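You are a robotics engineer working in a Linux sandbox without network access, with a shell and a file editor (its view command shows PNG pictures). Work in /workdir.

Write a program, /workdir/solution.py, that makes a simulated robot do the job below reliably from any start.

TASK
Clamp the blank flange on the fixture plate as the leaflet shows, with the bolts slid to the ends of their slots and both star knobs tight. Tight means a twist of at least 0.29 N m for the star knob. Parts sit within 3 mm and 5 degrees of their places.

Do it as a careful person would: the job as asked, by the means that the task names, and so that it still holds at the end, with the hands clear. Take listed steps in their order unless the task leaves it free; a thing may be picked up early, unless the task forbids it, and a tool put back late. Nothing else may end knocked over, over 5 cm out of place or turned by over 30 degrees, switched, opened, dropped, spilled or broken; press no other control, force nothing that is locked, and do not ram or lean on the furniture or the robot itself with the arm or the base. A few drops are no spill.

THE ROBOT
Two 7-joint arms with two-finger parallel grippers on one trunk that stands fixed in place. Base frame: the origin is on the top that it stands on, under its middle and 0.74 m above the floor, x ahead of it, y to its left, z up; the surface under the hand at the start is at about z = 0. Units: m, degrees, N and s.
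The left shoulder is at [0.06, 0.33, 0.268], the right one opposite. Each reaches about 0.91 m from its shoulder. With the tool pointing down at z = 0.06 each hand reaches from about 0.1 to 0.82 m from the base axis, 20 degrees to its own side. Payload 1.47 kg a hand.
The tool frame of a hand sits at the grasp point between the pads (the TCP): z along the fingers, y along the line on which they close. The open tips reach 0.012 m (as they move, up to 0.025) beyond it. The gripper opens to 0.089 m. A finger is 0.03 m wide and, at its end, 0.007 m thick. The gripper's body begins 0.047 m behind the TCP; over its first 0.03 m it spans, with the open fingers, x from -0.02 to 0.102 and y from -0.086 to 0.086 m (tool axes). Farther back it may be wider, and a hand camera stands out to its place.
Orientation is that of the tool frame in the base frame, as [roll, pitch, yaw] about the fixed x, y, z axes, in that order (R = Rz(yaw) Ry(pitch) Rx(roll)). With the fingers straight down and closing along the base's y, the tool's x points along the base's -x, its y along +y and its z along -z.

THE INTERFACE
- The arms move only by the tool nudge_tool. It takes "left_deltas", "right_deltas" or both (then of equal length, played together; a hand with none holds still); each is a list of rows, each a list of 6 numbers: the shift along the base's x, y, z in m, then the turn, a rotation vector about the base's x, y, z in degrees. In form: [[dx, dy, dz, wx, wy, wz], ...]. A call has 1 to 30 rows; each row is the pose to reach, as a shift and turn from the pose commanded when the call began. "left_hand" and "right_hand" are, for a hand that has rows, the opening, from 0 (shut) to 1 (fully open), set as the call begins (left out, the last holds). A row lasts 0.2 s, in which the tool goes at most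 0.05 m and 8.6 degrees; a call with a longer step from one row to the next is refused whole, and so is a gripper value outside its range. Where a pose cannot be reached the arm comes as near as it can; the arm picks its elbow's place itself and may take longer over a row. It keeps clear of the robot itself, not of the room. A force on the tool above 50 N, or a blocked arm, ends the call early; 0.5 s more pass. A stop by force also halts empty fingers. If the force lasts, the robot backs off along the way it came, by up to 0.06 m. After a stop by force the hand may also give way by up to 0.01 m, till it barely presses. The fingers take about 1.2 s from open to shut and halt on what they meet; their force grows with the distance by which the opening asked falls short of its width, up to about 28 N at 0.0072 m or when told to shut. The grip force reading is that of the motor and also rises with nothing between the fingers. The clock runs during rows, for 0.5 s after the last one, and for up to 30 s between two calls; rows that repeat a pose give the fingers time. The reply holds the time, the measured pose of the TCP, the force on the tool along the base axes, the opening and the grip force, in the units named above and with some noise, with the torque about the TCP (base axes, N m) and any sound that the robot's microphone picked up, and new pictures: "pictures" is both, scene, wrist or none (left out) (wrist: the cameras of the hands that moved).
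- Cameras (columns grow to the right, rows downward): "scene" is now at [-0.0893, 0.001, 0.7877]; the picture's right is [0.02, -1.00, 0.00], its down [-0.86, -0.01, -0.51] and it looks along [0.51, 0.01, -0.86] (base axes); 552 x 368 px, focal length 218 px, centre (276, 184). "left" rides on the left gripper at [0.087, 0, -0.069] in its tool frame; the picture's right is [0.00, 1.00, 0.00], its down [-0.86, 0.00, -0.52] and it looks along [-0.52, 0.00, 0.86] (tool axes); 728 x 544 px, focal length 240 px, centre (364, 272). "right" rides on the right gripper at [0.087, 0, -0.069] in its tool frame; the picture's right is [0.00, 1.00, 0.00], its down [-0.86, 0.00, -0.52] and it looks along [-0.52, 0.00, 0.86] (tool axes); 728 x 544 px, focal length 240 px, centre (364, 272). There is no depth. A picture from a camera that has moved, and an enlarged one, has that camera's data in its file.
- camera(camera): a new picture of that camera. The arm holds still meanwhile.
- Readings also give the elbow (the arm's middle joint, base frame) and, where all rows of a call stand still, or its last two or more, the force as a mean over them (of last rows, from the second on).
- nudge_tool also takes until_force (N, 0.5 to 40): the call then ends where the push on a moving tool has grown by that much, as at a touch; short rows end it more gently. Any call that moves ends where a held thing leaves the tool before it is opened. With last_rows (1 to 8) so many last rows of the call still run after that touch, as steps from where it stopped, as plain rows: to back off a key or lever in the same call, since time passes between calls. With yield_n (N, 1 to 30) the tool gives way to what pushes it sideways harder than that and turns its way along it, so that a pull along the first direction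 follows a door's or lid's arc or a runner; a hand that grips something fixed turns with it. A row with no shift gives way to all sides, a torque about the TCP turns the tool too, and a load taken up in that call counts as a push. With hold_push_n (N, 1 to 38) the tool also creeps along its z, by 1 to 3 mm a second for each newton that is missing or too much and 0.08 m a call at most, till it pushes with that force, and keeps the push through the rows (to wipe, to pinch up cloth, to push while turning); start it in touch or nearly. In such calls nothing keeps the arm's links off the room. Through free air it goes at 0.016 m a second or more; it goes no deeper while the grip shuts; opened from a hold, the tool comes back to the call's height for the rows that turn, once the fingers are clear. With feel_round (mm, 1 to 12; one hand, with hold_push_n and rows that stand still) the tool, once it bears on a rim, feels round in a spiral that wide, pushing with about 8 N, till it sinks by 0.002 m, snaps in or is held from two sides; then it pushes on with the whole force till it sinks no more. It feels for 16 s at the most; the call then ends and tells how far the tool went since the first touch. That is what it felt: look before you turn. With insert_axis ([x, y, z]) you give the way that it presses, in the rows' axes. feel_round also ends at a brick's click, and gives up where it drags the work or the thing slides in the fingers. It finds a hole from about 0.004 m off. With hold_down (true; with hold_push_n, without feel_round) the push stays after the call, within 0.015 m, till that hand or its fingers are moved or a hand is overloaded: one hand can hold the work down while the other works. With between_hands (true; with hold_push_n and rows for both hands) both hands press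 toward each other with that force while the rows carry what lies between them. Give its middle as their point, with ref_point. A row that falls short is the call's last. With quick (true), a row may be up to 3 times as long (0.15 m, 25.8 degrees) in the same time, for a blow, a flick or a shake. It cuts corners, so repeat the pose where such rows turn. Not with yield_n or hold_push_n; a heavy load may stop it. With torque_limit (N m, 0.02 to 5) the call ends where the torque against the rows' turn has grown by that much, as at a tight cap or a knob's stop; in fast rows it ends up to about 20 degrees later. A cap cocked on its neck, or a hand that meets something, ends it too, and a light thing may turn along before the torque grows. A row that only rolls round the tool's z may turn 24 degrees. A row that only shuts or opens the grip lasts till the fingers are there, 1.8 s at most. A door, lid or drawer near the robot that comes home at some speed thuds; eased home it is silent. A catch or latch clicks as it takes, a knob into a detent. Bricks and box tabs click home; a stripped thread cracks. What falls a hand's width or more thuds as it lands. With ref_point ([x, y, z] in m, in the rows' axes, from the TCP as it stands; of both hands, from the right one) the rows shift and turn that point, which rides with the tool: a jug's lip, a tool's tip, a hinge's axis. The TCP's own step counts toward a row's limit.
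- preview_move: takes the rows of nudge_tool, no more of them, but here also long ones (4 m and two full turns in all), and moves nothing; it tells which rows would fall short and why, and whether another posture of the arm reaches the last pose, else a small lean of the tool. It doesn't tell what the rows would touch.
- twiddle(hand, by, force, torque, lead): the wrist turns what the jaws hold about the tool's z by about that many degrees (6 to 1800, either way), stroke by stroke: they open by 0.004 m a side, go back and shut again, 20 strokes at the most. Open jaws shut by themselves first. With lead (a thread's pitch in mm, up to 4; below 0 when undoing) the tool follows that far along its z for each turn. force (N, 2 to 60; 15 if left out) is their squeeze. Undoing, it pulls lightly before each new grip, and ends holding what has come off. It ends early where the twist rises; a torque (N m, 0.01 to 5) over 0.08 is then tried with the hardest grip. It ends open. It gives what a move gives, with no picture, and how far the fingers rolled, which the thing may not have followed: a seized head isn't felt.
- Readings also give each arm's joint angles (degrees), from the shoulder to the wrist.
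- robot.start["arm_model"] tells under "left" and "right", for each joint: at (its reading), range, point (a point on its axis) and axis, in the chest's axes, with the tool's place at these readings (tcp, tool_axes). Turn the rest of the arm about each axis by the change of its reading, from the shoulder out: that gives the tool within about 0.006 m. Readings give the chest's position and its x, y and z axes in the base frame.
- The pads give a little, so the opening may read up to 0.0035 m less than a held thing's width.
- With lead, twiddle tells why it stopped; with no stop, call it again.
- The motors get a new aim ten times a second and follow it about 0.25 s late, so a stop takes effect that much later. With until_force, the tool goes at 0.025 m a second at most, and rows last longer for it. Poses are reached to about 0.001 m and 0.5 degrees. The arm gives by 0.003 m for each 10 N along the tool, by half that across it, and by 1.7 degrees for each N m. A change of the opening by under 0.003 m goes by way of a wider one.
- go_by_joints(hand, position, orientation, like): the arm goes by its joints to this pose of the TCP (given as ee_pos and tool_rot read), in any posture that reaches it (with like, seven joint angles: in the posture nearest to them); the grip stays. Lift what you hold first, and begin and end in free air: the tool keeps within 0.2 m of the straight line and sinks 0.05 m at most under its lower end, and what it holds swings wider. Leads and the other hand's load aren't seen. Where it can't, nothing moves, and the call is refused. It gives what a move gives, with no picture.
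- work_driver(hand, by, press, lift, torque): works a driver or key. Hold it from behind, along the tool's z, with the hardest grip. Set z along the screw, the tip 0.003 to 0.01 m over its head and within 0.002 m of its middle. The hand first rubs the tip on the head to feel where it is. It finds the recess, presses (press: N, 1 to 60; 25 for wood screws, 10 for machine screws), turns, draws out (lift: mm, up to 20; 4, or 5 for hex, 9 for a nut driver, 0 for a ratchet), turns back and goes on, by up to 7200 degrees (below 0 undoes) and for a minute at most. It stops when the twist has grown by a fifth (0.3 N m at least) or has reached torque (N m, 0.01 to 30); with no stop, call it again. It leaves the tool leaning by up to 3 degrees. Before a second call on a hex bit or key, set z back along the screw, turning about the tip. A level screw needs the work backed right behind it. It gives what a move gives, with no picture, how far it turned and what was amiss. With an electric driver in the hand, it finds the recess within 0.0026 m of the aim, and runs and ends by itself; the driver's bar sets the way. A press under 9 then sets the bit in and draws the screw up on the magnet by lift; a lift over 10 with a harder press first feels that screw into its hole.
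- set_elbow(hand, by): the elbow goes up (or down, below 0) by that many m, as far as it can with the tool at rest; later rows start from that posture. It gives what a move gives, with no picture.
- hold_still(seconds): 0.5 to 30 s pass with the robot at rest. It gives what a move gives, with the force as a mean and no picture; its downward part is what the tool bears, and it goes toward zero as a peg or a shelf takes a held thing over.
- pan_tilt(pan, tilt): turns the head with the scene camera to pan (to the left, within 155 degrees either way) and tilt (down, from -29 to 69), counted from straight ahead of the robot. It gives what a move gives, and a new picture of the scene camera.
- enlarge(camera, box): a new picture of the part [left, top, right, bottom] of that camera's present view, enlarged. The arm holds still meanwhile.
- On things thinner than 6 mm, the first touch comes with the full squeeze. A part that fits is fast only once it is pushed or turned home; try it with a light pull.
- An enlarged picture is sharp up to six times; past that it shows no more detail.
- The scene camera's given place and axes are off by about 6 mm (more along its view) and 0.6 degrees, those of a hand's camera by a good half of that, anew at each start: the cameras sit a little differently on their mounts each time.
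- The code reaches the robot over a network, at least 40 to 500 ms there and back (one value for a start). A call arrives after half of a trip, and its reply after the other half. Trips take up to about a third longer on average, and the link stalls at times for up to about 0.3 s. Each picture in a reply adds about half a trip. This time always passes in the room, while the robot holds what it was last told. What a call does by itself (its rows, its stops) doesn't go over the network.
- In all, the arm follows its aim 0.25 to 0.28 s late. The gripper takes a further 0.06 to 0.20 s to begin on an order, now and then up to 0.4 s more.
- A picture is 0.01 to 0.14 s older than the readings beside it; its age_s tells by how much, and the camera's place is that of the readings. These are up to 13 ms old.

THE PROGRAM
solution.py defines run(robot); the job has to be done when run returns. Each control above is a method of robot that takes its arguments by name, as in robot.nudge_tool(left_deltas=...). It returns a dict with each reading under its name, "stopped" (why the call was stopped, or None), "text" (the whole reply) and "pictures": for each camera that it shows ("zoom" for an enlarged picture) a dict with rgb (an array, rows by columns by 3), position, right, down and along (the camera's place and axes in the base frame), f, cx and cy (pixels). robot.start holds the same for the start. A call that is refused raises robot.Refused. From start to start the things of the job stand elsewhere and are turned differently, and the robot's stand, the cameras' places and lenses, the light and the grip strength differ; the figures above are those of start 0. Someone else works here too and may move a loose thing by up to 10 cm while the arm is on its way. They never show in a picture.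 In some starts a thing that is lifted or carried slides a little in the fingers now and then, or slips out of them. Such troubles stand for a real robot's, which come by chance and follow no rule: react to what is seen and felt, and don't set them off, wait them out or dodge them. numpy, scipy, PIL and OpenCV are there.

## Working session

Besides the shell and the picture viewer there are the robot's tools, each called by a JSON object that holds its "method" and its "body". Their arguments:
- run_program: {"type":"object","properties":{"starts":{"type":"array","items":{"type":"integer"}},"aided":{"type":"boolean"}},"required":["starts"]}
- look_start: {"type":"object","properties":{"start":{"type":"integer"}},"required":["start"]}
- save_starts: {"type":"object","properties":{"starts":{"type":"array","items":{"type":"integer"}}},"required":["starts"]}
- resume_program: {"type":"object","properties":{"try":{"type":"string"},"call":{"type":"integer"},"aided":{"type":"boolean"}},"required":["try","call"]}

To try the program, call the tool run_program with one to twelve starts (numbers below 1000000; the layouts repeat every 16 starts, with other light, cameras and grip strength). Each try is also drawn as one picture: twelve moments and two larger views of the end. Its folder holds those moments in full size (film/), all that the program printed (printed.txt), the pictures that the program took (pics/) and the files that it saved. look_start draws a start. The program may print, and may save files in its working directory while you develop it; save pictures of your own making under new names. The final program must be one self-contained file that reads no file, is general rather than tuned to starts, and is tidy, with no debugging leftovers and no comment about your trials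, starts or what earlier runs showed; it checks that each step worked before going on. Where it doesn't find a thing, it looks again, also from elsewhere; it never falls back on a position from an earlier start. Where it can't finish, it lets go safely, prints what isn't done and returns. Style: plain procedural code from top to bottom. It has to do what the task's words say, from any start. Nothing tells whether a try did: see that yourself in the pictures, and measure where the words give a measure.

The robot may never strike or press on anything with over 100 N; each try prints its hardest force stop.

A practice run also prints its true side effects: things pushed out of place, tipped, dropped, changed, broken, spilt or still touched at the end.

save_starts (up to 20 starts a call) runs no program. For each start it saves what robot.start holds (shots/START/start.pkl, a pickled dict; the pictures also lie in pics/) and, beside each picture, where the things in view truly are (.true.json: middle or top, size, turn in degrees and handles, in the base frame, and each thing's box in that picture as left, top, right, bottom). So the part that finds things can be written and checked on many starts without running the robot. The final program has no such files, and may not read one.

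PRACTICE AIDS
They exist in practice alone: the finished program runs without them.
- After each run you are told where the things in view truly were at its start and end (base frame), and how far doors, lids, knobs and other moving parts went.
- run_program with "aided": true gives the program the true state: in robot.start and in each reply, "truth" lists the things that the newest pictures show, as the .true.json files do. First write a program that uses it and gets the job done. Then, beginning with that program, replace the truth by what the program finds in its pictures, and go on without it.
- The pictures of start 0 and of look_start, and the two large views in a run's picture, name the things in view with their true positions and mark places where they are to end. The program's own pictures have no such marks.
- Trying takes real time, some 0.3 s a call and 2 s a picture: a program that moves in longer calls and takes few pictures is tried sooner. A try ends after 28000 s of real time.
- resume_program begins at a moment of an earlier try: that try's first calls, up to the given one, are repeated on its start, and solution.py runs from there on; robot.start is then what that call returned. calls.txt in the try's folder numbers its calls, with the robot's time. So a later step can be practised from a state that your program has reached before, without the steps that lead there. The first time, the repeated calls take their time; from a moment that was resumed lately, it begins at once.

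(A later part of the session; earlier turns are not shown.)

```bash
cd /workdir; cat src/30_vision.py src/40_kin.py
```

```text
# ---------------------------------------------------------------- pictures

MOUNT = frame((0.087, 0, -0.069), (0, -31.16, 0)) @ frame(turn=(0, 0, 90))


def view_of(picture, pose, screens=()):
    """A picture made ready for measuring; screens are the (hull, pose) that may hide things in it."""
    image = cv2.GaussianBlur(np.sqrt(picture['rgb'].astype(np.float32)), (0, 0), 0.7)
    return dict(image=image, pose=pose, f=picture['f'], centre=np.array([picture['cx'], picture['cy']]) - 0.5,
                screens=list(screens), fields={}, table=None)


def project(view, points):
    x, y, z = view['pose'][:3, :3].T @ (points.reshape(-1, 3).T - view['pose'][:3, 3:])
    scale = view['f'] / np.maximum(z, MM)
    return np.stack([x * scale + view['centre'][0], y * scale + view['centre'][1]], 1).reshape(*points.shape[:-1], 2)


def in_picture(view, pixels, border=3):
    return ((pixels > border) & (pixels < np.array(view['image'].shape[1::-1]) - 1 - border)).all(-1)


def pixels_per_metre(view, point):
    return view['f'] / max(0.03, (point - view['pose'][:3, 3]) @ view['pose'][:3, 2])


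def sample(image, pixels):
    pixels = pixels.astype(np.float32)
    return cv2.remap(image, pixels[..., 0], pixels[..., 1], cv2.INTER_LINEAR, borderMode=cv2.BORDER_REPLICATE)


def in_sight(view, points):
    """Which points are in the picture with no screen before them."""
    seen = in_picture(view, project(view, points))
    for body, place in view['screens']:
        back = inverse(place)
        local, eye = apply(back, points), apply(back, view['pose'][:3, 3])
        doubtful = seen & crossed(body['box'], local, eye)[0]
        if doubtful.any():
            seen[doubtful] = ~crossed(body, local[doubtful], eye).any(0)
    return seen


def unhidden(model, pose, view, rows):
    """Those rows of a model's edges or skin that neither the model itself nor a screen hides."""
    hidden = crossed(model, rows[:, :3], apply(inverse(pose), view['pose'][:3, 3]))
    rows = rows[~(hidden & (np.arange(len(hidden))[:, None] != rows[:, -1])).any(0)]
    return rows[in_sight(view, apply(pose, rows[:, :3]))]


def facing_edges(model, pose, view):
    """The outlines and creases of a model that are turned toward the camera."""
    edges = model['edges']
    rays = apply(inverse(pose), view['pose'][:3, 3]) - edges[:, :3]
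    front_a, front_b = (rays * edges[:, 6:9]).sum(1) > 0, (rays * edges[:, 9:12]).sum(1) > 0
    return edges[(front_a != front_b) | (front_a & (edges[:, 12] > 0))]


def drawn_edges(edges, pose, view):
    """The pixel, the direction and the length in pixels of each piece of edge."""
    pixels = project(view, apply(pose, edges[:, :3]))
    runs = project(view, apply(pose, edges[:, :3] + edges[:, 3:6])) - pixels
    return pixels, unit(runs), np.linalg.norm(runs, axis=1)


def edge_field(view, blur):
    """Where the picture has edges and how they run, spread over about blur pixels; 128 is none, 50 off it a full one."""
    level = max(0, round(2 * np.log2(blur)))
    if level not in view['fields']:
        blur = 2 ** (level / 2)
        image = cv2.GaussianBlur(view['image'], (0, 0), blur / 3)
        dx, dy = (cv2.Sobel(image, -1, *order, scale=1 / 8) for order in ((1, 0), (0, 1)))
        along, across = (dx * dx - dy * dy).sum(2), 2 * (dx * dy).sum(2)
        power = np.hypot(along, across) + 1e-9
        width = np.hypot(1.2, blur / 3)
        ridge = (power / cv2.dilate(power, np.ones((2 * round(width) + 1,) * 2))) ** 2
        weight = ridge / (power + (0.25 / width) ** 2) * np.hypot(1, 2 * blur / width)
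        field = cv2.GaussianBlur(np.dstack([along * weight, across * weight]), (0, 0), blur)
        view['fields'][level] = (field * 50 + 128.5).clip(0, 255).astype(np.uint8)
    return view['fields'][level]


def edge_scores(model, pose, view, shifts, tolerance):
    """The share of a model's edges that the picture shows, for each shift of the model."""
    edges = unhidden(model, pose, view, facing_edges(model, pose, view))
    if len(edges) < 10:
        return np.zeros(len(shifts))
    edges = edges[::1 + len(edges) // 250]
    _, runs, lengths = drawn_edges(edges, pose, view)
    field = edge_field(view, tolerance * pixels_per_metre(view, apply(pose, model['middle'])))
    found = (sample(field, project(view, apply(pose, edges[:, :3]) + shifts[:, None])) - 128.0) / 50
    agreement = found[..., 0] * (runs[:, 1] ** 2 - runs[:, 0] ** 2) - found[..., 1] * 2 * runs[:, 0] * runs[:, 1]
    return np.minimum(agreement, 1) @ lengths / lengths.sum()


def colours(view):
    """For each colour, how well each pixel has it (0 to 255); measured against the table's colour, which cancels the cast."""
    if 'colours' not in view['fields']:
        def ramp(values, none, full):
            return np.clip((values - none) / (full - none), 0, 1)

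        red, green, blue = np.moveaxis(2 * np.log((view['image'] + 0.5) / (view['table'] + 0.5)), 2, 0)
        cold, grey = blue - red, ramp(blue - green, 0.42, 0.34) * ramp(blue - red, -0.1, -0.04)
        shares = {
            STEEL: ramp(cold, 0.05, 0.13) * ramp(cold, 0.36, 0.28) * ramp(green, -1.1, -0.7),
            DARK: ramp(0.4 * green - cold, -0.35, -0.5) * grey,
            RED: ramp(red - green, 0.25, 0.45) * ramp(blue - green, -0.4, -0.2),
            GOLD: ramp(blue - green, -0.15, -0.35),
            BLUE: ramp(blue - green, 0.34, 0.42)}
        view['fields']['colours'] = {colour: (share * 255).astype(np.uint8) for colour, share in shares.items()}
    return view['fields']['colours']


def facing_skin(model, pose, view):
    """The visible points of a model's faces, and how squarely the camera sees each."""
    eye, skin = apply(inverse(pose), view['pose'][:3, 3]), model['skin'][::1 + len(model['skin']) // 400]
    skin = skin[(unit(eye - skin[:, :3]) * skin[:, 3:6]).sum(1) > 0.2]
    seen = unhidden(model, pose, view, skin)
    return seen, (unit(eye - seen[:, :3]) * seen[:, 3:6]).sum(1)


def colour_scores(model, pose, view, shifts):
    """The share of a model's main colour that the picture shows, for each shift of the model."""
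    skin, weights = facing_skin(model, pose, view)
    weights = weights * (skin[:, 6] == model['colour']) * (0.05 + (skin[:, 3:6] @ pose[2, :3]).clip(0))
    if not weights.any():
        return np.zeros(len(shifts))
    return sample(colours(view)[model['colour']], project(view, apply(pose, skin[:, :3]) + shifts[:, None])) @ weights / weights.sum() / 255


def match_scores(model, pose, view, shifts, tolerance):
    """How well edges and, where the table's colour is known, colours agree with a model."""
    scores = edge_scores(model, pose, view, shifts, tolerance)
    return scores if view['table'] is None else scores * (0.25 + 0.75 * colour_scores(model, pose, view, shifts))


def match(model, pose, views, tolerance):
    return np.mean([match_scores(model, pose, view, np.zeros((1, 3)), tolerance)[0] for view in views])


def level_shifts(reach_x, reach_y, step):
    xs, ys = (np.arange(-round(reach / step), round(reach / step) + 1) * step for reach in (reach_x, reach_y))
    return np.array([(x, y, 0) for x in xs for y in ys])


def best_match(model, poses, views, shifts, tolerance):
    """Of some poses, each under all shifts, the one whose edges the pictures show best; and its score."""
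    scores = np.array([np.mean([match_scores(model, pose, view, shifts, tolerance) for view in views], 0) for pose in poses])
    i, j = np.unravel_index(scores.argmax(), scores.shape)
    return shifted(poses[i], shifts[j]), scores[i, j]


def nearest_edges(model, pose, view, reach):
    """A model's visible edge points, with the picture's edge next to each: points, pixels, normals, weights."""
    edges = unhidden(model, pose, view, facing_edges(model, pose, view))
    if not len(edges):
        return np.zeros((0, 3)), np.zeros((0, 2)), np.zeros((0, 2)), np.zeros(0)
    pixels, runs, lengths = drawn_edges(edges, pose, view)
    normals = np.c_[-runs[:, 1], runs[:, 0]]
    reach = max(1.5, reach * pixels_per_metre(view, apply(pose, model['middle'])))
    offsets = np.arange(-round(2 * reach) - 2, round(2 * reach) + 3) / 2
    lines = pixels[:, None] + normals[:, None] * offsets[:, None]
    profiles = np.mean([sample(view['image'], lines + runs[:, None] * aside) for aside in (-1.5, 0, 1.5)], 0)
    slopes = np.linalg.norm(profiles[:, 2:] - profiles[:, :-2], axis=2)
    before, middle, after, offsets = slopes[:, :-2], slopes[:, 1:-1], slopes[:, 2:], offsets[2:-2]
    peaks = (middle >= after) & (middle > before) & (middle > 0.15)
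    best = np.arange(len(edges)), (peaks * np.sqrt(middle) * np.exp(-(offsets / reach) ** 2)).argmax(1)
    fine = (before[best] - after[best]) / (4 * (before[best] - 2 * middle[best] + after[best]) - 1e-9)
    found = pixels + normals * (offsets[best[1]] + fine.clip(-0.5, 0.5))[:, None]
    return edges[:, :3], found, normals, peaks[best] * lengths / lengths.mean()


def solve(misses, weights, scales, values, spreads):
    """Robust least squares: the values with the smallest misses, each expected within its spread of zero."""
    first = misses(values)
    slopes = np.transpose([(misses(values + step) - first) / step.sum() for step in np.diag(spreads) * 0.001])
    change = np.zeros(len(values))
    for _ in range(8):
        trust = weights / (scales ** 2 + (first + slopes @ change) ** 2) / 20
        change = -np.linalg.solve(slopes.T @ (slopes * trust[:, None]) + np.diag(spreads ** -2.0),
                                  slopes.T @ (trust * first) + values / spreads ** 2)
    return values + change


def fit(model, pose, views, spreads, axes=np.eye(3), reaches=(3, 2, 1.2, 0.8)):
    """Moves a model until its edges lie on those of the pictures.

    The spreads tell how far it may shift along the axes (mm) and turn about them (degrees)."""
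    pivot = frame(apply(pose, model['middle']))
    pivot[:3, :3] = axes

    def moved(values):
        return pivot @ frame(values[:3] * MM, values[3:]) @ inverse(pivot) @ pose

    def misses(values):
        return np.concatenate([((project(view, apply(moved(values), points)) - pixels) * normals).sum(1)
                               for view, (points, pixels, normals, _) in zip(views, found)])

    values = np.zeros(6)
    for reach in reaches:
        found = [nearest_edges(model, moved(values), view, reach * MM) for view in views]
        scales = np.concatenate([np.full(len(edges[0]), max(0.4, reach * MM / 4 * pixels_per_metre(view, pivot[:3, 3])))
                                 for view, edges in zip(views, found)])
        values = solve(misses, np.concatenate([edges[3] for edges in found]), scales, values, np.maximum(spreads, 1e-3))
    return moved(values)

# ---------------------------------------------------------------- the arms

def about(axis, degrees):
    """Rotation matrices about the y (1) or z (2) axis, for any array of angles."""
    i, j = (axis + 1) % 3, (axis + 2) % 3
    angle = np.radians(degrees)
    matrix = np.zeros(np.shape(angle) + (3, 3))
    matrix[..., axis, axis] = 1
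    matrix[..., i, i] = matrix[..., j, j] = np.cos(angle)
    matrix[..., j, i], matrix[..., i, j] = np.sin(angle), -np.sin(angle)
    return matrix


def arm_model(start, hand):
    """An arm's links as they lie with all joints at zero, where the axes are z and y in turn."""
    given = start['arm_model'][hand]
    pose, points, signs = frame(start['chest position']), [], []
    for point, axis, angle in zip(np.array(given['point']), unit(given['axis']), given['at']):
        points.append(apply(pose, point))
        signs.append(np.sign((pose[:3, :3] @ axis).sum()))
        pose = pose @ frame(point) @ frame(turn=-angle * axis) @ frame(-point)
    return dict(shoulder=points[0], upper=points[3] - points[0], fore=points[4] - points[3],
                hand=apply(pose, given['tcp']) - points[4], signs=np.array(signs), limits=np.array(given['range']))


def arm_chain(arm, joints):
    """Shoulder, elbow, wrist and the tool's pose at joint angles (one set or an array of them)."""
    angles = np.asarray(joints) * arm['signs']
    links = list(itertools.accumulate((about(2 - i % 2, angles[..., i]) for i in range(7)), np.matmul))
    elbow = arm['shoulder'] + links[2] @ arm['upper']
    wrist = elbow + links[3] @ arm['fore']
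    tool = np.tile(np.eye(4), angles.shape[:-1] + (1, 1))
    tool[..., :3, :3], tool[..., :3, 3] = links[6] @ about(2, 180), wrist + links[5] @ arm['hand']
    return elbow, wrist, tool


def posture(arm, pose):
    """The joint angles for a tool pose with the elbow upright over the arm's line; None if out of reach."""
    last = np.arange(-166.0, 167, 2)
    hand = pose[:3, :3] @ about(2, -last - 180)
    wrist = pose[:3, 3] - hand @ arm['hand'] - arm['shoulder']
    upper, fore = np.linalg.norm(arm['upper']), np.linalg.norm(arm['fore'])
    cosine = ((wrist ** 2).sum(1) - upper ** 2 - fore ** 2) / (2 * upper * fore)
    bend = np.degrees(np.arccos(cosine.clip(-1, 1)) + np.arctan2(*arm['upper'][::2]) - np.arctan2(*arm['fore'][::2]))
    bent = arm['upper'] + about(1, bend) @ arm['fore']
    heading = np.degrees(np.arctan2(wrist[:, 1], wrist[:, 0]))
    pitch = np.degrees(np.arctan2(np.hypot(*wrist.T[:2]), wrist[:, 2]) - np.arctan2(bent[:, 0], bent[:, 2]))
    end = (about(2, heading) @ about(1, pitch + bend)).transpose(0, 2, 1) @ hand
    twist, nod = np.degrees([np.arctan2(-end[:, 0, 1], end[:, 1, 1]), np.arctan2(-end[:, 2, 0], end[:, 2, 2])])
    rows, miss = np.c_[heading, pitch, 0 * last, bend, twist, nod, last] * arm['signs'], end[:, 2, 1]
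    usable = ((rows > arm['limits'][:, 0] + 3) & (rows < arm['limits'][:, 1] - 3)).all(1)
    usable &= (cosine < 0.95) & (abs(rows[:, 4]) < 110) & (rows[:, 5] > 8)
    roots = np.flatnonzero((miss[:-1] * miss[1:] <= 0) & usable[:-1] & usable[1:])
    found = [rows[i] + (rows[i + 1] - rows[i]) * miss[i] / (miss[i] - miss[i + 1]) for i in roots]
    return min(found, key=lambda angles: abs(angles[4]), default=None)
```

```bash
cd /workdir; cat src/50_motion.py src/70_plan.py
```

```text
# ---------------------------------------------------------------- moving

HANDS = ('left', 'right')
INWARD = {'left': -1, 'right': 1}
FULLY_OPEN = 0.089
CLEAR_HEIGHT = 0.095
SNAG = 16


class Stuck(Exception):
    """The job can't go on."""


class Trouble(Stuck):
    """A step that did not work, and may be tried again."""


def lost(part):
    """Marks a part for a new search, and gives the trouble to raise."""
    part['lost'] = True
    return Trouble(f'the {part["name"]} is not where it was')


def other_hand(hand):
    return HANDS[1 - HANDS.index(hand)]


def call(job, control, **arguments):
    reply = getattr(job['robot'], control)(**arguments)
    job['now'].update(reply)
    return reply


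def reading(job, hand, name):
    return np.array(job['now'][f'{hand}_{name}'], float)


def tool_pose(job, hand):
    pose = frame(reading(job, hand, 'ee_pos'))
    pose[:3, :3] = Rotation.from_euler('xyz', reading(job, hand, 'tool_rot'), degrees=True).as_matrix()
    return pose


def opening_of(job, hand):
    return float(reading(job, hand, 'gripper_width'))


def row_to(job, hand, pose):
    here = tool_pose(job, hand)
    return np.r_[pose[:3, 3] - here[:3, 3], turn_of(pose @ inverse(here))]


def nudge(job, hand, row, rows=1, **options):
    """Plays a shift and turn in equal rows; tells whether the call ran to its end."""
    deltas = [(np.array(row, float) * (k + 1) / rows).tolist() for k in range(rows)]
    return call(job, 'nudge_tool', **{f'{hand}_deltas': deltas}, **options)['stopped'] is None


def glide(job, hand, pose, step=0.02, **options):
    """Moves the tool in a straight line."""
    row = row_to(job, hand, pose)
    rows = max(np.linalg.norm(row[:3]) / step, np.linalg.norm(row[3:]) / 6)
    return nudge(job, hand, row, int(np.clip(np.ceil(rows), 1, 30)), **options)


def set_fingers(job, hand, opening):
    for _ in range(3):
        if nudge(job, hand, np.zeros(6), **{f'{hand}_hand': min(1.0, opening / FULLY_OPEN)}):
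            return


def swing(job, hand, pose, angles):
    """Moves the arm evenly by its joints; tells whether it got there.

    A wide arc is cut in two, since the robot would take another way that stays nearer to the straight line."""
    here, halfway = tool_pose(job, hand), (reading(job, hand, 'joint angles') + angles) / 2
    midway = arm_chain(job['arms'][hand], halfway)[2]
    if np.allclose(pose, here, atol=0.0004):
        return True
    if np.linalg.norm((midway - (here + pose) / 2)[:3, 3]) > 0.13:
        return swing(job, hand, midway, halfway) and swing(job, hand, pose, angles)
    orientation = Rotation.from_matrix(pose[:3, :3]).as_euler('xyz', degrees=True)
    try:
        call(job, 'go_by_joints', hand=hand, position=pose[:3, 3].tolist(), orientation=orientation.tolist(), like=angles.tolist())
    except job['robot'].Refused:
        return False
    check_hold(job)
    return np.linalg.norm(row_to(job, hand, pose)[:3]) < 4 * MM


def around(job, hand, radius, heading, height, yaw=0.0, pitch=0.0):
    """A tool pose by its distance and heading (inward from ahead) from the arm's own axis."""
    axis = frame(job['arms'][hand]['shoulder'] * [1, 1, 0], (0, 0, heading * INWARD[hand]))
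    return axis @ pointing_down((radius, 0, height), yaw) @ frame(turn=(0, pitch, 0))


def bearing(job, hand, point):
    """A point's distance and heading from an arm's own axis."""
    out = point[:2] - job['arms'][hand]['shoulder'][:2]
    return np.linalg.norm(out), np.degrees(np.arctan2(out[1], out[0])) * INWARD[hand]


def obstacles(things):
    """Points all over some things."""
    return np.concatenate([apply(thing['pose'], MODELS[thing['name']]['skin'][:, :3]) for thing in things])


def clearance(body, pose, cloud):
    """How far a hull stays from the points of a cloud, up to 0.03 m."""
    corners = apply(pose, body['corners'])
    near = cloud[((cloud > corners.min(0) - 0.03) & (cloud < corners.max(0) + 0.03)).all(1)]
    return gaps(body, apply(inverse(pose), near)).min(initial=0.03)


def lowest(body, pose):
    return apply(pose, body['corners'])[:, 2].min()


def apart(body, pose, other):
    """How far any corner of a hull lies apart in two poses."""
    return np.linalg.norm(apply(pose - other, body['corners']), axis=1).max()


def carried(job, hand):
    """The hulls that ride with a tool, each with its pose in the tool frame."""
    bodies = [(gripper_shape(round(opening_of(job, hand) / MM)), np.eye(4))]
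    if job['held'] is not None and job['held']['hand'] == hand:
        bodies.append((MODELS[job['held']['part']['name']], inverse(job['held']['grip'])))
    return bodies


def underside(job, hand, pose):
    """The height of the lowest thing that rides with a tool at a pose."""
    return min(lowest(body, pose @ grasp) for body, grasp in carried(job, hand))


def surroundings(job):
    """Points all over everything but the held part."""
    return obstacles(others(job, job['held'] and job['held']['part']))


def arm_clearance(job, elbow, wrist, tool):
    """How far the forearm and the wrist stay from the leaflet, the only tall thing."""
    links = np.r_[np.linspace(elbow, wrist, 10), np.linspace(wrist, apply(tool, (0, 0, -0.2)), 4)]
    return min([gaps(MODELS['leaflet'], apply(inverse(thing['pose']), links)).min() - 0.06
                for thing in job['things'] if thing['name'] == 'leaflet'], default=1.0)


def room_for(job, hand, elbow, wrist, tool, cloud):
    """How far an arm and what rides with its tool stay from the table and from all things."""
    return min(arm_clearance(job, elbow, wrist, tool), underside(job, hand, tool),
               *(clearance(body, tool @ grasp, cloud) for body, grasp in carried(job, hand)))


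def way_is_clear(job, hand, postures):
    """Whether the arm passes everything when its joints go evenly from one posture to the next; near the ends it may be tight."""
    angles = np.concatenate([np.linspace(a, b, 3 + int(abs((b - a) * [1, 1, 1, 1, 0.5, 0.5, 0.2]).max() / 1.5))
                             for a, b in zip(postures, postures[1:])])
    (elbows, wrists, tools), cloud = arm_chain(job['arms'][hand], angles), surroundings(job)

    def room(i, rise=0.0):
        return room_for(job, hand, elbows[i], wrists[i], shifted(tools[i], UP * rise), cloud)

    end_rooms = np.array([min(room(i), max(0.005, min(room(i, rise) for rise in (0.02, 0.04, 0.06)))) for i in (0, -1)])
    for i, tool in enumerate(tools):
        aside = np.linalg.norm(tools[[0, -1], :2, 3] - tool[:2, 3], axis=1)
        too_low = underside(job, hand, tool) < CLEAR_HEIGHT - 0.01 and aside.min() > 0.05
        if too_low or room(i) < min(0.018, *(end_rooms - 0.002 + 0.15 * aside)):
            return False
    return True


def raised(job, hand, pose, height):
    """The pose drawn back and up till all that rides with the tool is at that height, and kept within reach."""
    back = UP - pose[:3, 2]
    pose = shifted(pose, back / back[2] * max(height - underside(job, hand, pose), 0))
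    out = (pose[:3, 3] - job['arms'][hand]['shoulder']) * [1, 1, 0]
    nearer = [shifted(pose, unit(out) * shift * np.sign(0.4 - np.linalg.norm(out))) for shift in np.arange(0, 0.2, 0.02)]
    return next((option for option in nearer if posture(job['arms'][hand], option) is not None), pose)


def draw_up(job, hand, rise):
    """Raises the tool, backward and away from the arm's base, or aside from that if it leaves more room; tells whether it went freely."""
    tool, bodies, cloud = tool_pose(job, hand), carried(job, hand), np.r_[surroundings(job), job['keep_off']]
    out = (tool[:3, 3] - job['arms'][hand]['shoulder']) * [1, 1, 0]
    usual = (UP - 0.6 * tool[:3, 2] * [1, 1, 0]) * rise + unit(out) * max(0.0, 0.115 - np.linalg.norm(out))

    def worth(shift):
        rooms = [min(0.01 * share, *(clearance(body, shifted(tool, shift * share) @ grasp, cloud) for body, grasp in bodies))
                 for share in (0.25, 0.5, 1)]
        return sum(rooms) - 0.1 * np.linalg.norm(shift - usual)

    return glide(job, hand, shifted(tool, max(usual + level_shifts(0.024, 0.024, 0.008), key=worth)), step=0.005, until_force=SNAG)


def ways(job, hand, pose):
    """Lists of poses that may lead to a pose: straight there, then ever higher, then away from the mast or near the arm's axis."""
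    yield [pose]
    here, axis = tool_pose(job, hand), frame(job['arms'][hand]['shoulder'])
    levels = [(height, raised(job, hand, here, height), raised(job, hand, pose, height)) for height in (CLEAR_HEIGHT, 0.125, 0.16, 0.22, 0.3)]
    for _, up, over in levels:
        yield from ([up, pose], [over, pose], [up, over, pose])
    outward = axis @ frame(turn=UP * -40 * INWARD[hand]) @ inverse(axis)
    headings = [min(bearing(job, hand, end[:3, 3])[1], 65) for end in (here, pose)]
    for height, up, over in levels:
        for radius in (0.36, 0.26):
            yield [up, *(raised(job, hand, around(job, hand, radius, heading, 0), height) for heading in headings), over, pose]
        yield [up, outward @ up, outward @ over, over, pose]


def travel(job, hand, pose, margin=0.012):
    """Takes the tool through free air to a pose that has this much room; tells whether it got there."""
    angles = posture(job['arms'][hand], pose)
    if angles is None or room_for(job, hand, *arm_chain(job['arms'][hand], angles), surroundings(job)) < margin:
        return False
    if other_hand(hand) not in job['parked']:
        park(job, other_hand(hand))
    job['parked'].discard(hand)
    return follow_a_way(job, hand, pose)


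def clear_ways(job, hand, pose):
    """The ways to a pose that pass everything, each as its poses with their joint angles."""
    for way in ways(job, hand, pose):
        postures = [posture(job['arms'][hand], point) for point in way]
        if all(angles is not None for angles in postures) and way_is_clear(job, hand, [reading(job, hand, 'joint angles'), *postures]):
            yield zip(way, postures)


def follow_a_way(job, hand, pose):
    """Tries the clear ways in turn; seeks new ones where one breaks off midway, and from higher up where none starts."""
    for _ in range(12):
        before = tool_pose(job, hand)
        for way in clear_ways(job, hand, pose):
            if all(swing(job, hand, point, angles) for point, angles in way):
                return True
            if not np.allclose(before, tool_pose(job, hand), atol=0.002):
                break
        else:
            if underside(job, hand, before) > 0.26:
                return False
            draw_up(job, hand, 0.05)
            check_hold(job)
    return False


def ready_fingers(job, hand, opening):
    """Sets the fingers for a new task, high enough to touch nothing by it."""
    if opening > opening_of(job, hand) + 0.002:
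        follow_a_way(job, hand, raised(job, hand, tool_pose(job, hand), 0.115))
    set_fingers(job, hand, opening)


def check_hold(job):
    """Notices when the held part has left the fingers."""
    held = job['held']
    if held is None:
        return
    if 'left the tool' in str(job['now'].get('stopped')) or opening_of(job, held['hand']) < held['width'] - 0.005:
        held['part']['pose'], job['held'] = held_pose(job), None
        raise lost(held['part'])


def held_pose(job):
    return tool_pose(job, job['held']['hand']) @ inverse(job['held']['grip'])


def park(job, hand):
    """Takes an arm out of the way, to its own side."""
    if not follow_a_way(job, hand, around(job, hand, 0.4, -75, 0.33)):
        raise Trouble(f'the {hand} arm finds no way to its side')
    job['parked'].add(hand)


# ---------------------------------------------------------------- choosing a grip

# In mm and degrees: the width between the pads, the height of the pinch on the part, how far the
# finger tips reach past the pinch, and the step between the tool's yaws on the part.
GRIPS = dict(bolt=(11.7, 64, 14, 15), post=(23.6, 24, 7, 15), plug=(29.4, 33, 10, 15), flange=(47.8, 22, 9.5, 15),
             strap=(28.2, 8, 6, 180), washer=(27.8, 5.5, 4, 15), knob=(45.2, 23.5, 10, 60))

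# Further grips for a fallen part, each with a turn about its pinch: a bolt lower on its shank,
# a strap across its thickness, a knob across the tips of two lobes.
FALLEN_GRIPS = dict(bolt=[(11.7, 44, 14, 15, (0, 0, 0)), (11.7, 24, 14, 15, (0, 0, 0))],
                    strap=[(14, 7, 6, 180, (90, 0, 0))], knob=[(49.6, 23.5, 10, 60, (0, 0, 30))])
SPARE = 0.014
HOVER = 0.06
TIGHT_SPOT = -0.003


def both_ways(amounts):
    return sorted({*amounts, *(-amount for amount in amounts)}, key=abs)


@functools.cache
def grips(name, fallen=False):
    """The grips on a part, each as its cost, its width and the tool's pose in the part's frame; the best come first."""
    kinds, pitches, shares = [(*GRIPS[name], (0, 0, 0))], [0, 10, 20, 30, 45, 60, 90], [1, 0.5]
    if fallen:
        kinds, pitches, shares = kinds + FALLEN_GRIPS.get(name, []), pitches + [135, 150, 165, 180], shares + [0.1]
    asides, options = [0, 10, 18, 26, 34] if name == 'strap' else [0, 10], []
    for rank, (width, height, depth, step, turn) in enumerate(kinds):
        for yaw, pitch, aside, share in itertools.product(range(0, 360, step), both_ways(pitches), both_ways(asides), shares):
            pad = np.array([aside * MM, 0, tip_reach(width * MM) - depth * share * MM])
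            pose = frame(UP * height * MM, turn) @ pointing_down(0 * UP, yaw) @ frame(turn=(0, pitch, 0)) @ frame(-pad)
            options.append((abs(wrap(pitch, 180)) / 8 + aside ** 2 / 70 + 3 * (1 - share) + 0.7 * rank, width * MM, pose))
    return sorted(options, key=lambda option: option[0])


def strain(job, hand, opening, poses, cloud):
    """What it costs to have the gripper at some poses: little where there is room, infinite where it can't be."""
    arm, body = job['arms'][hand], gripper_shape(round(opening / MM))
    if lowest(body, poses[0]) < 0.0018 or poses[0][2, 2] > -0.45:
        return np.inf
    costs = []
    for pose in poses:
        angles = posture(arm, pose)
        if angles is None:
            return np.inf
        elbow, wrist, _ = arm_chain(arm, angles)
        room = min(clearance(body, shifted(pose, UP * 0.004), cloud) - 0.004, arm_clearance(job, elbow, wrist, pose))
        own_room = clearance(gripper_shape(round(opening / MM), with_camera=False), pose, job['keep_off'])
        across = min(bearing(job, other_hand(hand), point)[0] for point in (wrist, pose[:3, 3]))
        if room < 0 or own_room < -0.003 or across < 0.18:
            return np.inf
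        limit = np.minimum(angles - arm['limits'][:, 0], arm['limits'][:, 1] - angles)[:6].min()
        costs.append(np.interp(room, [0, 0.004], [2, 0]) + np.interp(own_room, [-0.003, 0.002, 0.02], [10, 2, 0])
                     + np.interp(across, [0.18, 0.27], [10, 0]) + np.interp(limit, [3, 12], [2, 0])
                     + np.interp(np.linalg.norm(wrist - arm['shoulder']), [0.5, 0.62], [0, 1.5]) + abs(angles[6]) / 300)
    return max(costs)


def backed_off(pose, distance):
    return pose @ frame(-UP * distance)


def pick_strain(job, hand, width, pose, cloud):
    """The cost of coming to a grip, and the opening for it.

    Narrow fingers fit into a tight spot; wide open, they pass on both sides of an arm's base."""
    way = [backed_off(pose, HOVER * share) for share in (0, 0.25, 0.5, 1)]
    usual, narrow = width + SPARE, width + 0.006
    if lowest(gripper_shape(round(usual / MM)), pose) < 0.0018 or posture(job['arms'][hand], pose) is None:
        return np.inf, usual
    room, options = clearance(gripper_shape(round(usual / MM)), pose, cloud), [(0, usual)]
    if room < 0.0018:
        options.append((4, narrow))
    elif bearing(job, hand, pose[:3, 3])[0] < 0.13:
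        options.append((2, FULLY_OPEN))
    return min((extra + strain(job, hand, opening, way, cloud), opening) for extra, opening in options)


def place_strain(job, hand, width, pose, entry, cloud):
    return strain(job, hand, width + SPARE, [shifted(pose, UP * rise) for rise in (0, entry + 0.03)], cloud)


def was_refused(job, hand, pose):
    return any(hand == other and np.linalg.norm(pose[:3, 3] - refused[:3, 3]) < 0.02 and np.linalg.norm(turn_of(pose @ inverse(refused))) < 18
               for other, refused in job['refused'])


def has_fallen(part):
    return lean_of(part['pose']) > 15


def choose_grip(job, part, targets, entry, suits=None):
    """The hand, grip and target with which a part is best taken from where it is to one of some targets."""
    here, there, best = obstacles(job['things']), obstacles(others(job, part)), dict(cost=np.inf)
    for (cost, width, grip), hand in itertools.product(grips(part['name'], has_fallen(part)), HANDS):
        pose = part['pose'] @ grip
        if cost >= best['cost']:
            break
        if abs(pose[2, 1]) > 0.52 or was_refused(job, hand, pose):
            continue
        pick_cost, opening = pick_strain(job, hand, width, pose, here)
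        cost += pick_cost + 8 * abs(pose[2, 1]) + 0.5 * (hand in job['parked'])
        for target in targets:
            if cost < best['cost'] and (suits is None or suits(hand, target @ grip)) and not was_refused(job, hand, target @ grip):
                total = cost + place_strain(job, hand, width, target @ grip, entry, there)
                if total < best['cost']:
                    best = dict(cost=total, part=part, hand=hand, grip=grip, width=width, opening=opening, target=target, entry=entry)
    return best


def cheapest(plans):
    return min(plans, key=lambda plan: plan['cost'], default=dict(cost=np.inf))


def alike(name, pose):
    """The poses in which a part looks the same as in the given one."""
    return [pose @ frame(turn=UP * yaw) for yaw in range(0, 360, PERIODS.get(name, 30))]
```

```bash
cd /workdir; cat src/80_handle.py
```

```text
# ---------------------------------------------------------------- handling one part

def in_reach(job, hand, pose):
    row = row_to(job, hand, pose)
    text = job['robot'].preview_move(**{f'{hand}_deltas': [(row * share).tolist() for share in (0.5, 1)]})['text']
    return 'fall short' not in text


def confirm(job, hand, part):
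    """Measures a resting part afresh from where the hand is; tells whether it shows there."""
    name, middle = part['name'], frame(middle_of(part))
    view = among(hand_view(job, hand, middle[:3, 3], MODELS[name]['radius'] + 0.025), others(job, part))
    if lowest(MODELS[name], part['pose']) > 0.004:
        return measure_on_plate(job, part, [view]) > SHOWS
    yaws = (0, 180) if name == 'strap' else (0,)
    pose, score = examine(name, [middle @ frame(turn=UP * yaw) @ inverse(middle) @ part['pose'] for yaw in yaws], [view], 0.008)
    if score > SURE:
        part['pose'] = pose
    return score > SURE


def feel_down(job, hand, width):
    """Sets the finger tips down on what a low part lies on, so that they hold all of its height."""
    if opening_of(job, hand) > width + SPARE + 0.003:
        set_fingers(job, hand, width + SPARE)
    nudge(job, hand, [0, 0, -0.006, 0, 0, 0], 10, until_force=2.5)


def take(job, plan):
    """Shuts the fingers on a part with the planned grip."""
    part, hand, width = plan['part'], plan['hand'], plan['width']
    name, planned = part['name'], part['pose'] @ plan['grip']
    ready_fingers(job, hand, plan['opening'])
    if not (travel(job, hand, backed_off(planned, HOVER), TIGHT_SPOT) and in_reach(job, hand, planned)):
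        job['refused'].append((hand, planned))
        park(job, hand)
        raise Trouble(f'the {hand} arm does not reach the {name}')
    if not confirm(job, hand, part):
        job['refused'].append((hand, planned))
        raise lost(part)
    pose = part['pose'] @ plan['grip']
    if np.linalg.norm(pose[:3, 3] - planned[:3, 3]) > 0.004 or np.linalg.norm(turn_of(pose @ inverse(planned))) > 12:
        raise Trouble(f'the {name} has shifted')
    if not all(glide(job, hand, backed_off(pose, distance), step, until_force=6) for distance, step in ((0.035, 0.01), (0.006, 0.005), (0, 0.003))):
        glide(job, hand, backed_off(pose, HOVER))
        job['refused'].append((hand, planned))
        raise Trouble(f'the fingers meet something at the {name}')
    if lowest(gripper_shape(round(width / MM)), pose) < lowest(MODELS[name], part['pose']) + 0.005:
        feel_down(job, hand, width)
    off = apply(inverse(tool_pose(job, hand)), pose[:3, 3])
    set_fingers(job, hand, 0)
    if abs(opening_of(job, hand) - width) > 0.003:
        set_fingers(job, hand, max(opening_of(job, hand) + SPARE, plan['opening']))
        glide(job, hand, backed_off(pose, HOVER))
        raise lost(part)
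    job['held'] = dict(part=part, hand=hand, width=width, grip=plan['grip'] @ frame(-off * [1, 0, 1]))


def lift(job):
    """Lifts the held part and sees whether it has come along; from the fixture it goes straight up, as it may be on a bolt."""
    hand, height = job['held']['hand'], lowest(MODELS[job['held']['part']['name']], held_pose(job))
    if height > 0.008:
        free = glide(job, hand, shifted(tool_pose(job, hand), UP * max(CLEAR_HEIGHT - height, 0.025)), step=0.004, until_force=SNAG)
    else:
        free = draw_up(job, hand, 0.025)
    if measure_hold(job) > 0.012 or not free:
        let_down(job)


def measure_hold(job):
    """Measures how the part sits between the fingers; gives how far it has slid or swivelled there."""
    check_hold(job)
    held, before = job['held'], held_pose(job)
    model, tool = MODELS[held['part']['name']], tool_pose(job, held['hand'])
    view = among(hand_view(job, held['hand'], apply(before, model['middle']), model['radius'] + 0.015), others(job, held['part']))
    pinch, angles = tool @ frame(UP * 0.015), np.arange(-18, 19, 3)
    swivels = [pinch @ frame(turn=(0, angle, 0)) @ inverse(pinch) @ before for angle in angles]
    aside = unit(np.cross(UP, tool[:3, 1]))
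    axes = np.c_[aside, tool[:3, 1], np.cross(aside, tool[:3, 1])]
    steps = level_shifts(0.006, 0.018, 0.0005) + (0, 0.01, 0)
    slides = steps @ axes[:, [0, 2, 1]].T
    doubts = np.minimum(abs(steps), 0.012) @ [40, 8, 0] + 0.015 * abs(angles)[:, None]
    scores = np.array([edge_scores(model, swivel, view, slides, 0.0006) for swivel in swivels]) - doubts
    i, j = np.unravel_index(scores.argmax(), scores.shape)
    pose = fit(model, shifted(swivels[i], slides[j]), [view], [0.3, 0.3, 0.3, 0, 0.5, 1], axes, reaches=(1.2, 0.8))
    held['grip'] = inverse(pose) @ tool
    return apart(model, pose, before)


def carry(job, pose):
    """Brings the held part to a pose in free air, allowing for how it sits in the fingers; tells whether there was a way."""
    held = job['held']
    for _ in range(3):
        if not travel(job, held['hand'], pose @ held['grip'], TIGHT_SPOT):
            return False
        measure_hold(job)
        if apart(MODELS[held['part']['name']], held_pose(job), pose) < 0.003:
            break
    return True


def push_to(job, pose, force=4):
    """Moves the held part slowly toward a pose till it meets something; gives its height over that pose."""
    glide(job, job['held']['hand'], pose @ job['held']['grip'], step=0.0012, until_force=force)
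    check_hold(job)
    return (held_pose(job) - pose)[2, 3]


def lower(job, target, entry):
    """Lowers the held part into its target; tells whether it went in.

    If it is held up it is rubbed round the rim; a bolt would swivel at that, and is tried to both sides instead."""
    hand, name = job['held']['hand'], job['held']['part']['name']
    across = job['plate']['pose'][:3, 1] * MM

    def home():
        return (held_pose(job) - target)[2, 3] < min(0.0035, entry / 2)

    for _ in range(3):
        if not carry(job, shifted(target, UP * (entry + 0.008))):
            break
        for aside in (0, 0, 0.8, -0.8, 1.6, -1.6) if name == 'bolt' else (0,):
            above = shifted(target, UP * (entry + 0.0025) + across * aside)
            for _ in range(2):
                glide(job, hand, above @ job['held']['grip'], step=0.004)
            push_to(job, shifted(held_pose(job), UP * -(entry + 0.006)), force=3.5)
            if home():
                return True
        for _ in range(0 if name == 'bolt' else 2):
            nudge(job, hand, np.zeros(6), 3, hold_push_n=7, feel_round=4, insert_axis=[0, 0, -1])
            check_hold(job)
            if home():
                return True
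        glide(job, hand, shifted(tool_pose(job, hand), UP * (target[2, 3] + entry + 0.008 - held_pose(job)[2, 3])), step=0.005)
    return False


def let_go(job):
    """Opens the fingers and draws the hand up from the part."""
    held, hand = job['held'], job['held']['hand']
    held['part']['pose'], job['held'] = held_pose(job), None
    set_fingers(job, hand, held['width'] + SPARE)
    glide(job, hand, shifted(backed_off(tool_pose(job, hand), 0.02), UP * 0.03), step=0.012)


def let_down(job):
    """Lowers the held part straight down till it bears, and lets it go there; it has to be found anew."""
    part = job['held']['part']
    depth = lowest(MODELS[part['name']], held_pose(job)) + 0.005
    nudge(job, job['held']['hand'], [0, 0, -depth, 0, 0, 0], 30, until_force=3)
    let_go(job)
    raise lost(part)


def set_down(job, target):
    """Sets the held part down on the table; tells whether there was a way."""
    part = job['held']['part']
    if not carry(job, shifted(target, UP * 0.012)):
        return False
    push_to(job, shifted(target, UP * -0.005), force=3)
    let_go(job)
    part['pose'] = target
    return True


def open_spots(job, part):
    """Open places that the hands reach straight from above: three near a part's way to the plate, and two wide ones on each side."""
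    spots = apply(job['plate']['pose'], level_shifts(0.24, 0.52, 0.04))
    hands = np.array([nearer_hand(job, spot) for spot in spots])
    radii = np.array([bearing(job, hand, spot)[0] for hand, spot in zip(hands, spots)])
    rooms = np.linalg.norm(obstacles(job['things'])[::3, None, :2] - spots[:, :2], axis=2).min(0)
    rooms[(radii < 0.27) | (radii > 0.5) | (spots[:, 0] < 0.12)] = -1
    near = spots[rooms > min(MODELS[part['name']]['radius'] + 0.05, np.sort(rooms)[-6])]
    ways_there = np.linalg.norm(near - middle_of(part), axis=1) + np.linalg.norm(near - job['plate']['pose'][:3, 3], axis=1)
    wide = [spots[np.argsort(abs(radii - 0.35) / 2 - rooms + (hands != hand))][:4:3] for hand in HANDS]
    return near[np.argsort(ways_there)][:6:2], np.concatenate(wide)


def upright_places(job, part):
    near, wide = open_spots(job, part)
    return [pose for spot in (np.r_[near, wide] if has_fallen(part) else near) for pose in alike(part['name'], frame(spot))]


def lying_places(job, part, rests):
    """Poses in which a part lies on a wide open place in some ways, across the line from the nearer arm."""
    model, (_, wide), poses = MODELS[part['name']], open_spots(job, part), []
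    for spot, across, rest in itertools.product(wide, (90, -90), rests):
        out = spot - job['arms'][nearer_hand(job, spot)]['shoulder']
        pose = frame(turn=UP * (across + np.degrees(np.arctan2(out[1], out[0]) - np.arctan2(rest[1, 2], rest[0, 2])))) @ rest
        poses.append(shifted(pose, spot - apply(pose, model['middle']) * [1, 1, 0] - UP * lowest(model, pose)))
    return poses


def plan_relay(job, part):
    """A plan to set a part on an open place from where it can be taken better: upright if that can be done.

    What is upside down is tipped so far that it comes to lie on its side, a strap on its edge so far that it comes to lie flat."""
    name, lean = part['name'], lean_of(part['pose'])
    if name == 'strap' and lean > 60:
        places = lying_places(job, part, [frame(turn=(55 * side, 0, 0)) for side in (1, -1)])
    elif lean > 150:
        places = lying_places(job, part, alike(name, frame(turn=(105, 0, 0))))
    else:
        places = upright_places(job, part)
    plan = choose_grip(job, part, places, 0)
    if plan['cost'] > 15 and has_fallen(part):
        plan = cheapest([plan, choose_grip(job, part, lying_places(job, part, [part['pose']]), 0)])
    return dict(plan, cost=plan['cost'] + 6, relay=True)


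def put_away(job):
    """Sets the held part down on an open place, or else where it came from, or else where it is."""
    held = job['held']
    part, cloud = held['part'], obstacles(others(job, held['part']))
    places = sorted(upright_places(job, part), key=lambda place: place_strain(job, held['hand'], held['width'], place @ held['grip'], 0, cloud))
    if not any(set_down(job, place) for place in places[:3] + [part['pose']]):
        let_down(job)


def find_again(job, part):
    """Looks for a lost part near its last place."""
    job['things'] = others(job, part)
    place = middle_of(part) * [1, 1, 0]
    views = look_at(job, place, 0.2, 3, height=0.18)
    for fallen in (False, True):
        if missing(job)[part['name']]:
            find_parts(job, views, place, (0.2, 0.2), fallen)


def look_everywhere(job, name, seats):
    """Looks for what is missing of a kind all over the table, and then on the plate and in some seats."""
    views = []
    for turn in (0, 20):
        if missing(job)[name]:
            views += [view for hand in HANDS for view in look_over_table(job, hand, turn)]
        for fallen in (False, True):
            if missing(job)[name]:
                search_table(job, views, fallen)
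        if missing(job)[name]:
            search_plate(job, name, seats)
```

```bash
cd /workdir; cat src/85_steps.py src/90_run.py
```

```text
# ---------------------------------------------------------------- the steps of the leaflet

# In the leaflet's order and in mm: a seat's distance to either side of the plate's middle, its
# height, and how far the part is lowered after it first meets anything.
SEATS = dict(bolt=(87, 12, 22), post=(128, 22, 12), plug=(0, 20, 14), flange=(0, 44, 22),
             strap=(95.5, 54, 36), washer=(87, 68, 22), knob=(87, 76, 4.2))
STEPS = [(name, side) for name, (aside, _, _) in SEATS.items() for side in ((1, -1) if aside else (1,))]
SIDE_NAMES = {1: ' on the left', -1: ' on the right'}
POCKET = np.array([-0.068, 0, 0])
GIVE = np.array([0.15, 0.15, 0.3]) * MM
THREAD_START = 0.0098
LEAD = 0.00175
SNUG, TIGHT = 0.12, 0.46

# How far from its seat a part may be (mm along the plate's axes, and degrees) when it has entered
# it, as a bolt anywhere in its slot or a knob anywhere on its thread; and when it is home.
ENTERED = dict(bolt=(75, 4, 4, 15), strap=(10, 3, 3, 18), washer=(4, 4, 4, 15), knob=(5, 5, 12, 15))
HOME = dict(ENTERED, bolt=(2, 4, 4, 15), strap=(2.5, 3, 3, 4))


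def seat_of(job, name, side):
    aside, height, _ = SEATS[name]
    return job['plate']['pose'] @ frame((0, aside * side * MM, height * MM), UP * -90 * side)


def mouth_of(job, name, side):
    """Where a part comes to rest when it is lowered: a bolt before its slot, a knob on top of its thread."""
    mouth = seat_of(job, name, side)
    if name in ('washer', 'knob'):
        mouth[:2, 3] += 0.75 * (job['seated']['bolt', side]['pose'] - mouth)[:2, 3]
    return shifted(mouth, dict(bolt=job['plate']['pose'][:3, :3] @ POCKET, knob=UP * THREAD_START).get(name, 0 * UP))


def is_within(job, part, side, limits):
    """Whether a part is as near to its seat as the limits for its kind allow."""
    seat = seat_of(job, part['name'], side)
    angle = np.linalg.norm(turn_of(part['pose'] @ inverse(seat))) if part['name'] == 'strap' else lean_of(part['pose'])
    offsets = abs((part['pose'] - seat)[:3, 3] @ job['plate']['pose'][:3, :3]) / MM
    return (np.r_[offsets, angle] < limits.get(part['name'], (3, 3, 3, 15))).all()


def suits_step(job, name, hand, pose):
    """Whether a tool pose will do at a seat: to push a bolt squarely, to hold all of a washer, to turn a knob."""
    if name == 'bolt':
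        return abs(pose[:3, 1] @ job['plate']['pose'][:3, 0]) > 0.95
    if name == 'washer':
        return lean_of(pose) > 165
    if name == 'knob':
        angles = posture(job['arms'][hand], pose)
        return lean_of(pose) > 179 and angles is not None and angles[6] * job['arms'][hand]['signs'][6] < 20
    return True


def loose_parts(job, names):
    return [thing for thing in others(job, *job['seated'].values()) if thing['name'] in names]


def plan_step(job, name, side):
    """The best plan to bring a loose part of a kind to its seat, or else to a better place, or to clear the way to it."""
    parts, targets = loose_parts(job, [name]), alike(name, mouth_of(job, name, side))
    plan = cheapest(choose_grip(job, part, targets, SEATS[name][2] * MM, functools.partial(suits_step, job, name)) for part in parts)
    if plan['cost'] > 9:
        plan = cheapest([plan, *(plan_relay(job, part) for part in parts if plan['cost'] == np.inf or not part.get('relayed'))])

    def distance(other):
        return min(np.linalg.norm(middle_of(other) - middle_of(part)) for part in parts)

    for other in sorted(loose_parts(job, SEATS), key=distance):
        if plan['cost'] == np.inf and 0 < distance(other) < 0.14 and not other.get('relayed'):
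            plan = plan_relay(job, other)
    if plan['cost'] == np.inf:
        raise Stuck(f'there is no way to grip the {name}')
    return plan


def slide_home(job, seat):
    """Slides the held bolt along its slot till it meets the end, giving way to the slot's walls."""
    hand, along = job['held']['hand'], job['plate']['pose'][:3, 0]
    off = (seat - held_pose(job))[:3, 3] * [1, 1, 0]
    left = off @ along
    push_to(job, shifted(held_pose(job), off - along * left))
    for _ in range(8):
        force = reading(job, hand, 'contact_force')
        give = (force - along * (force @ along)) * GIVE
        nudge(job, hand, np.r_[along * min(left + 0.005, 0.026) + give, 0, 0, 0], 8, until_force=8)
        check_hold(job)
        before, left = left, (seat - held_pose(job))[:3, 3] @ along
        if left < 0.002 and before - left < min(before + 0.005, 0.026) - 0.002:
            return
    raise Trouble('the bolt does not slide to the end of its slot')


def square_up(job, side):
    """Swings the held strap about its post till it has pushed the bolt to the slot's end, and then back to straight."""
    post = frame(seat_of(job, 'post', side)[:3, 3])
    for beyond in (3 * side, 0):
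        turn = wrap(yaw_of(seat_of(job, 'strap', side)) + beyond - yaw_of(held_pose(job)))
        push_to(job, post @ frame(turn=UP * turn) @ inverse(post) @ held_pose(job), force=6)


def wound(job, hand):
    """How far the wrist is turned clockwise from the middle of its range."""
    return reading(job, hand, 'joint angles')[6] * job['arms'][hand]['signs'][6]


def screw_tight(job, seat):
    """Turns the held knob down its bolt, stroke by stroke, and then tight."""
    hand, left = job['held']['hand'], np.clip((held_pose(job) - seat)[2, 3], 0, THREAD_START)
    _, _, best_grip = grips('knob')[0]
    last_height = seat[2, 3] + best_grip[2, 3]
    height, snug = last_height + left, left < 0.003
    for _ in range(16):
        if not snug:
            turn, before = 125 - wound(job, hand), wound(job, hand)
            snug = not nudge(job, hand, [0, 0, -LEAD * turn / 360, 0, 0, -turn], int(np.ceil(turn / 20)), torque_limit=SNUG)
            height = max(height - LEAD * (wound(job, hand) - before) / 360, last_height)
            check_hold(job)
        twists = [0, 0]
        while snug and wound(job, hand) < 150:
            nudge(job, hand, [0, 0, 0, 0, 0, -5])
            twists.append(abs(reading(job, hand, 'moment')[2]))
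            if min(twists[-2:]) > TIGHT - 0.03 and np.mean(twists[-2:]) > TIGHT:
                return
            snug = len(twists) < 8 or np.mean(twists[-3:]) > SNUG / 2
        held, job['held'] = job['held'], None
        set_fingers(job, hand, 0.062)
        turn = (wound(job, hand) + 130) // 60 * 60
        nudge(job, hand, [0, 0, 0, 0, 0, turn], int(np.ceil(turn / 22)))
        glide(job, hand, pointing_down((*seat[:2, 3], height), yaw_of(tool_pose(job, hand))))
        set_fingers(job, hand, 0)
        job['held'] = dict(held, grip=best_grip)
        check_hold(job)
    raise Trouble('the knob does not get tight')


def check_seat(job, hand, part, side):
    """Makes sure that a part that was let go sits in its seat, and sees whether it has dragged the bolt."""
    name, seat = part['name'], seat_of(job, part['name'], side)
    part['pose'] = frame((*part['pose'][:2, 3], seat[2, 3]), UP * yaw_of(part['pose']))
    middle, half_width = middle_of(part), MODELS[name]['radius'] + 0.025
    views = [hand_view(job, hand, middle, half_width)]
    if measure_on_plate(job, part, views) < SHOWS or not is_within(job, part, side, HOME):
        views = look_at(job, middle, half_width, 2, middle[2] + 0.09)
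        if measure_on_plate(job, part, views) < SHOWS:
            raise lost(part)
    if name in ('strap', 'washer'):
        measure_on_plate(job, job['seated']['bolt', side], views)
    if not is_within(job, part, side, HOME):
        raise Trouble(f'the {name} is not quite in its place')


def bring(job, plan):
    """Takes a part from where it rests and lowers it into its seat, or sets it down on a better place."""
    part, target = plan['part'], plan['target']
    take(job, plan)
    lift(job)
    if not (set_down(job, target) if plan.get('relay') else lower(job, target, plan['entry'])):
        job['refused'].append((plan['hand'], target @ plan['grip']))
        raise Trouble(f'the {part["name"]} does not go into its place')


def take_in_place(job, part, side):
    """Grips a part that has entered its seat; gives the plan."""
    target = frame(seat_of(job, part['name'], side)[:3, 3], UP * yaw_of(part['pose']))
    plan = choose_grip(job, part, [target], 0, functools.partial(suits_step, job, part['name']))
    if plan['cost'] == np.inf:
        raise Stuck(f'there is no way to grip the {part["name"]} again')
    take(job, plan)
    return plan


def free_hands(job):
    """Lets go of a held part that has entered a seat; sets any other down."""
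    if job['held'] is None:
        return
    if any(is_within(job, dict(job['held']['part'], pose=held_pose(job)), side, ENTERED) for side in (1, -1)):
        let_go(job)
    else:
        put_away(job)


def recover(job, name, side):
    """Frees the hands after a trouble, and finds what is lost or still missing for a step."""
    free_hands(job)
    for part in [thing for thing in job['things'] if thing.get('lost')]:
        find_again(job, part)
    look_everywhere(job, name, [seat_of(job, name, side), mouth_of(job, name, side)])
    if missing(job)[name]:
        raise Stuck(f'a {name} is not to be found')


def try_step(job, name, side):
    """One attempt at a step; gives the part if it is then in its seat."""
    recover(job, name, side)
    entered = [part for part in loose_parts(job, [name]) if is_within(job, part, side, ENTERED)]
    if entered and name not in ('bolt', 'strap', 'knob'):
        return entered[0]
    if entered:
        plan = take_in_place(job, entered[0], side)
    else:
        plan = plan_step(job, name, side)
        bring(job, plan)
    if plan.get('relay'):
        plan['part']['lost' if has_fallen(plan['part']) else 'relayed'] = True
        return None
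    if name == 'bolt':
        slide_home(job, seat_of(job, name, side))
    if name == 'strap':
        square_up(job, side)
    if name == 'knob':
        screw_tight(job, seat_of(job, name, side))
    let_go(job)
    check_seat(job, plan['hand'], plan['part'], side)
    return plan['part']


def fit_part(job, name, side):
    """Does one step of the leaflet on one side."""
    for _ in range(12):
        try:
            part = try_step(job, name, side)
            if part is not None:
                job['seated'][name, side] = part
                return
        except Trouble as trouble:
            print(f'{trouble}; trying again')
    raise Stuck(f'the {name} does not come into its place')


def stand_clear(job):
    """Sets down what is still held, and takes both arms to the sides."""
    for _ in range(3):
        try:
            free_hands(job)
            for hand in HANDS:
                park(job, hand)
            return
        except (Stuck, job['robot'].Refused) as trouble:
            print(f'while standing clear: {trouble}')


def run(robot):
    arms = {hand: arm_model(robot.start, hand) for hand in HANDS}
    body = [dict(name='mast', pose=frame())] + [dict(name='column', pose=frame(arm['shoulder'] * [1, 1, 0])) for arm in arms.values()]
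    job = dict(robot=robot, now=dict(robot.start), arms=arms, things=body, mounts=dict.fromkeys(HANDS, MOUNT),
               tints={hand: {} for hand in HANDS}, held=None, parked=set(), refused=[], seated={},
               keep_off=obstacles([dict(column, name='keep_off') for column in body[1:]]))
    try:
        clear_the_view(job)
        find_plate_and_leaflet(job)
        survey(job)
        for name, side in STEPS:
            fit_part(job, name, side)
        # The second strap may have settled the flange under the first, so the first knob is tried once more.
        del job['seated']['knob', 1]
        fit_part(job, 'knob', 1)
        print('The flange is clamped and both knobs are tight.')
    except Exception as reason:
        print(f'Stopped: {reason}.')
        print('Not done:', ', '.join(name + SIDE_NAMES[side] * bool(SEATS[name][0]) for name, side in STEPS if (name, side) not in job['seated']))
    stand_clear(job)
```

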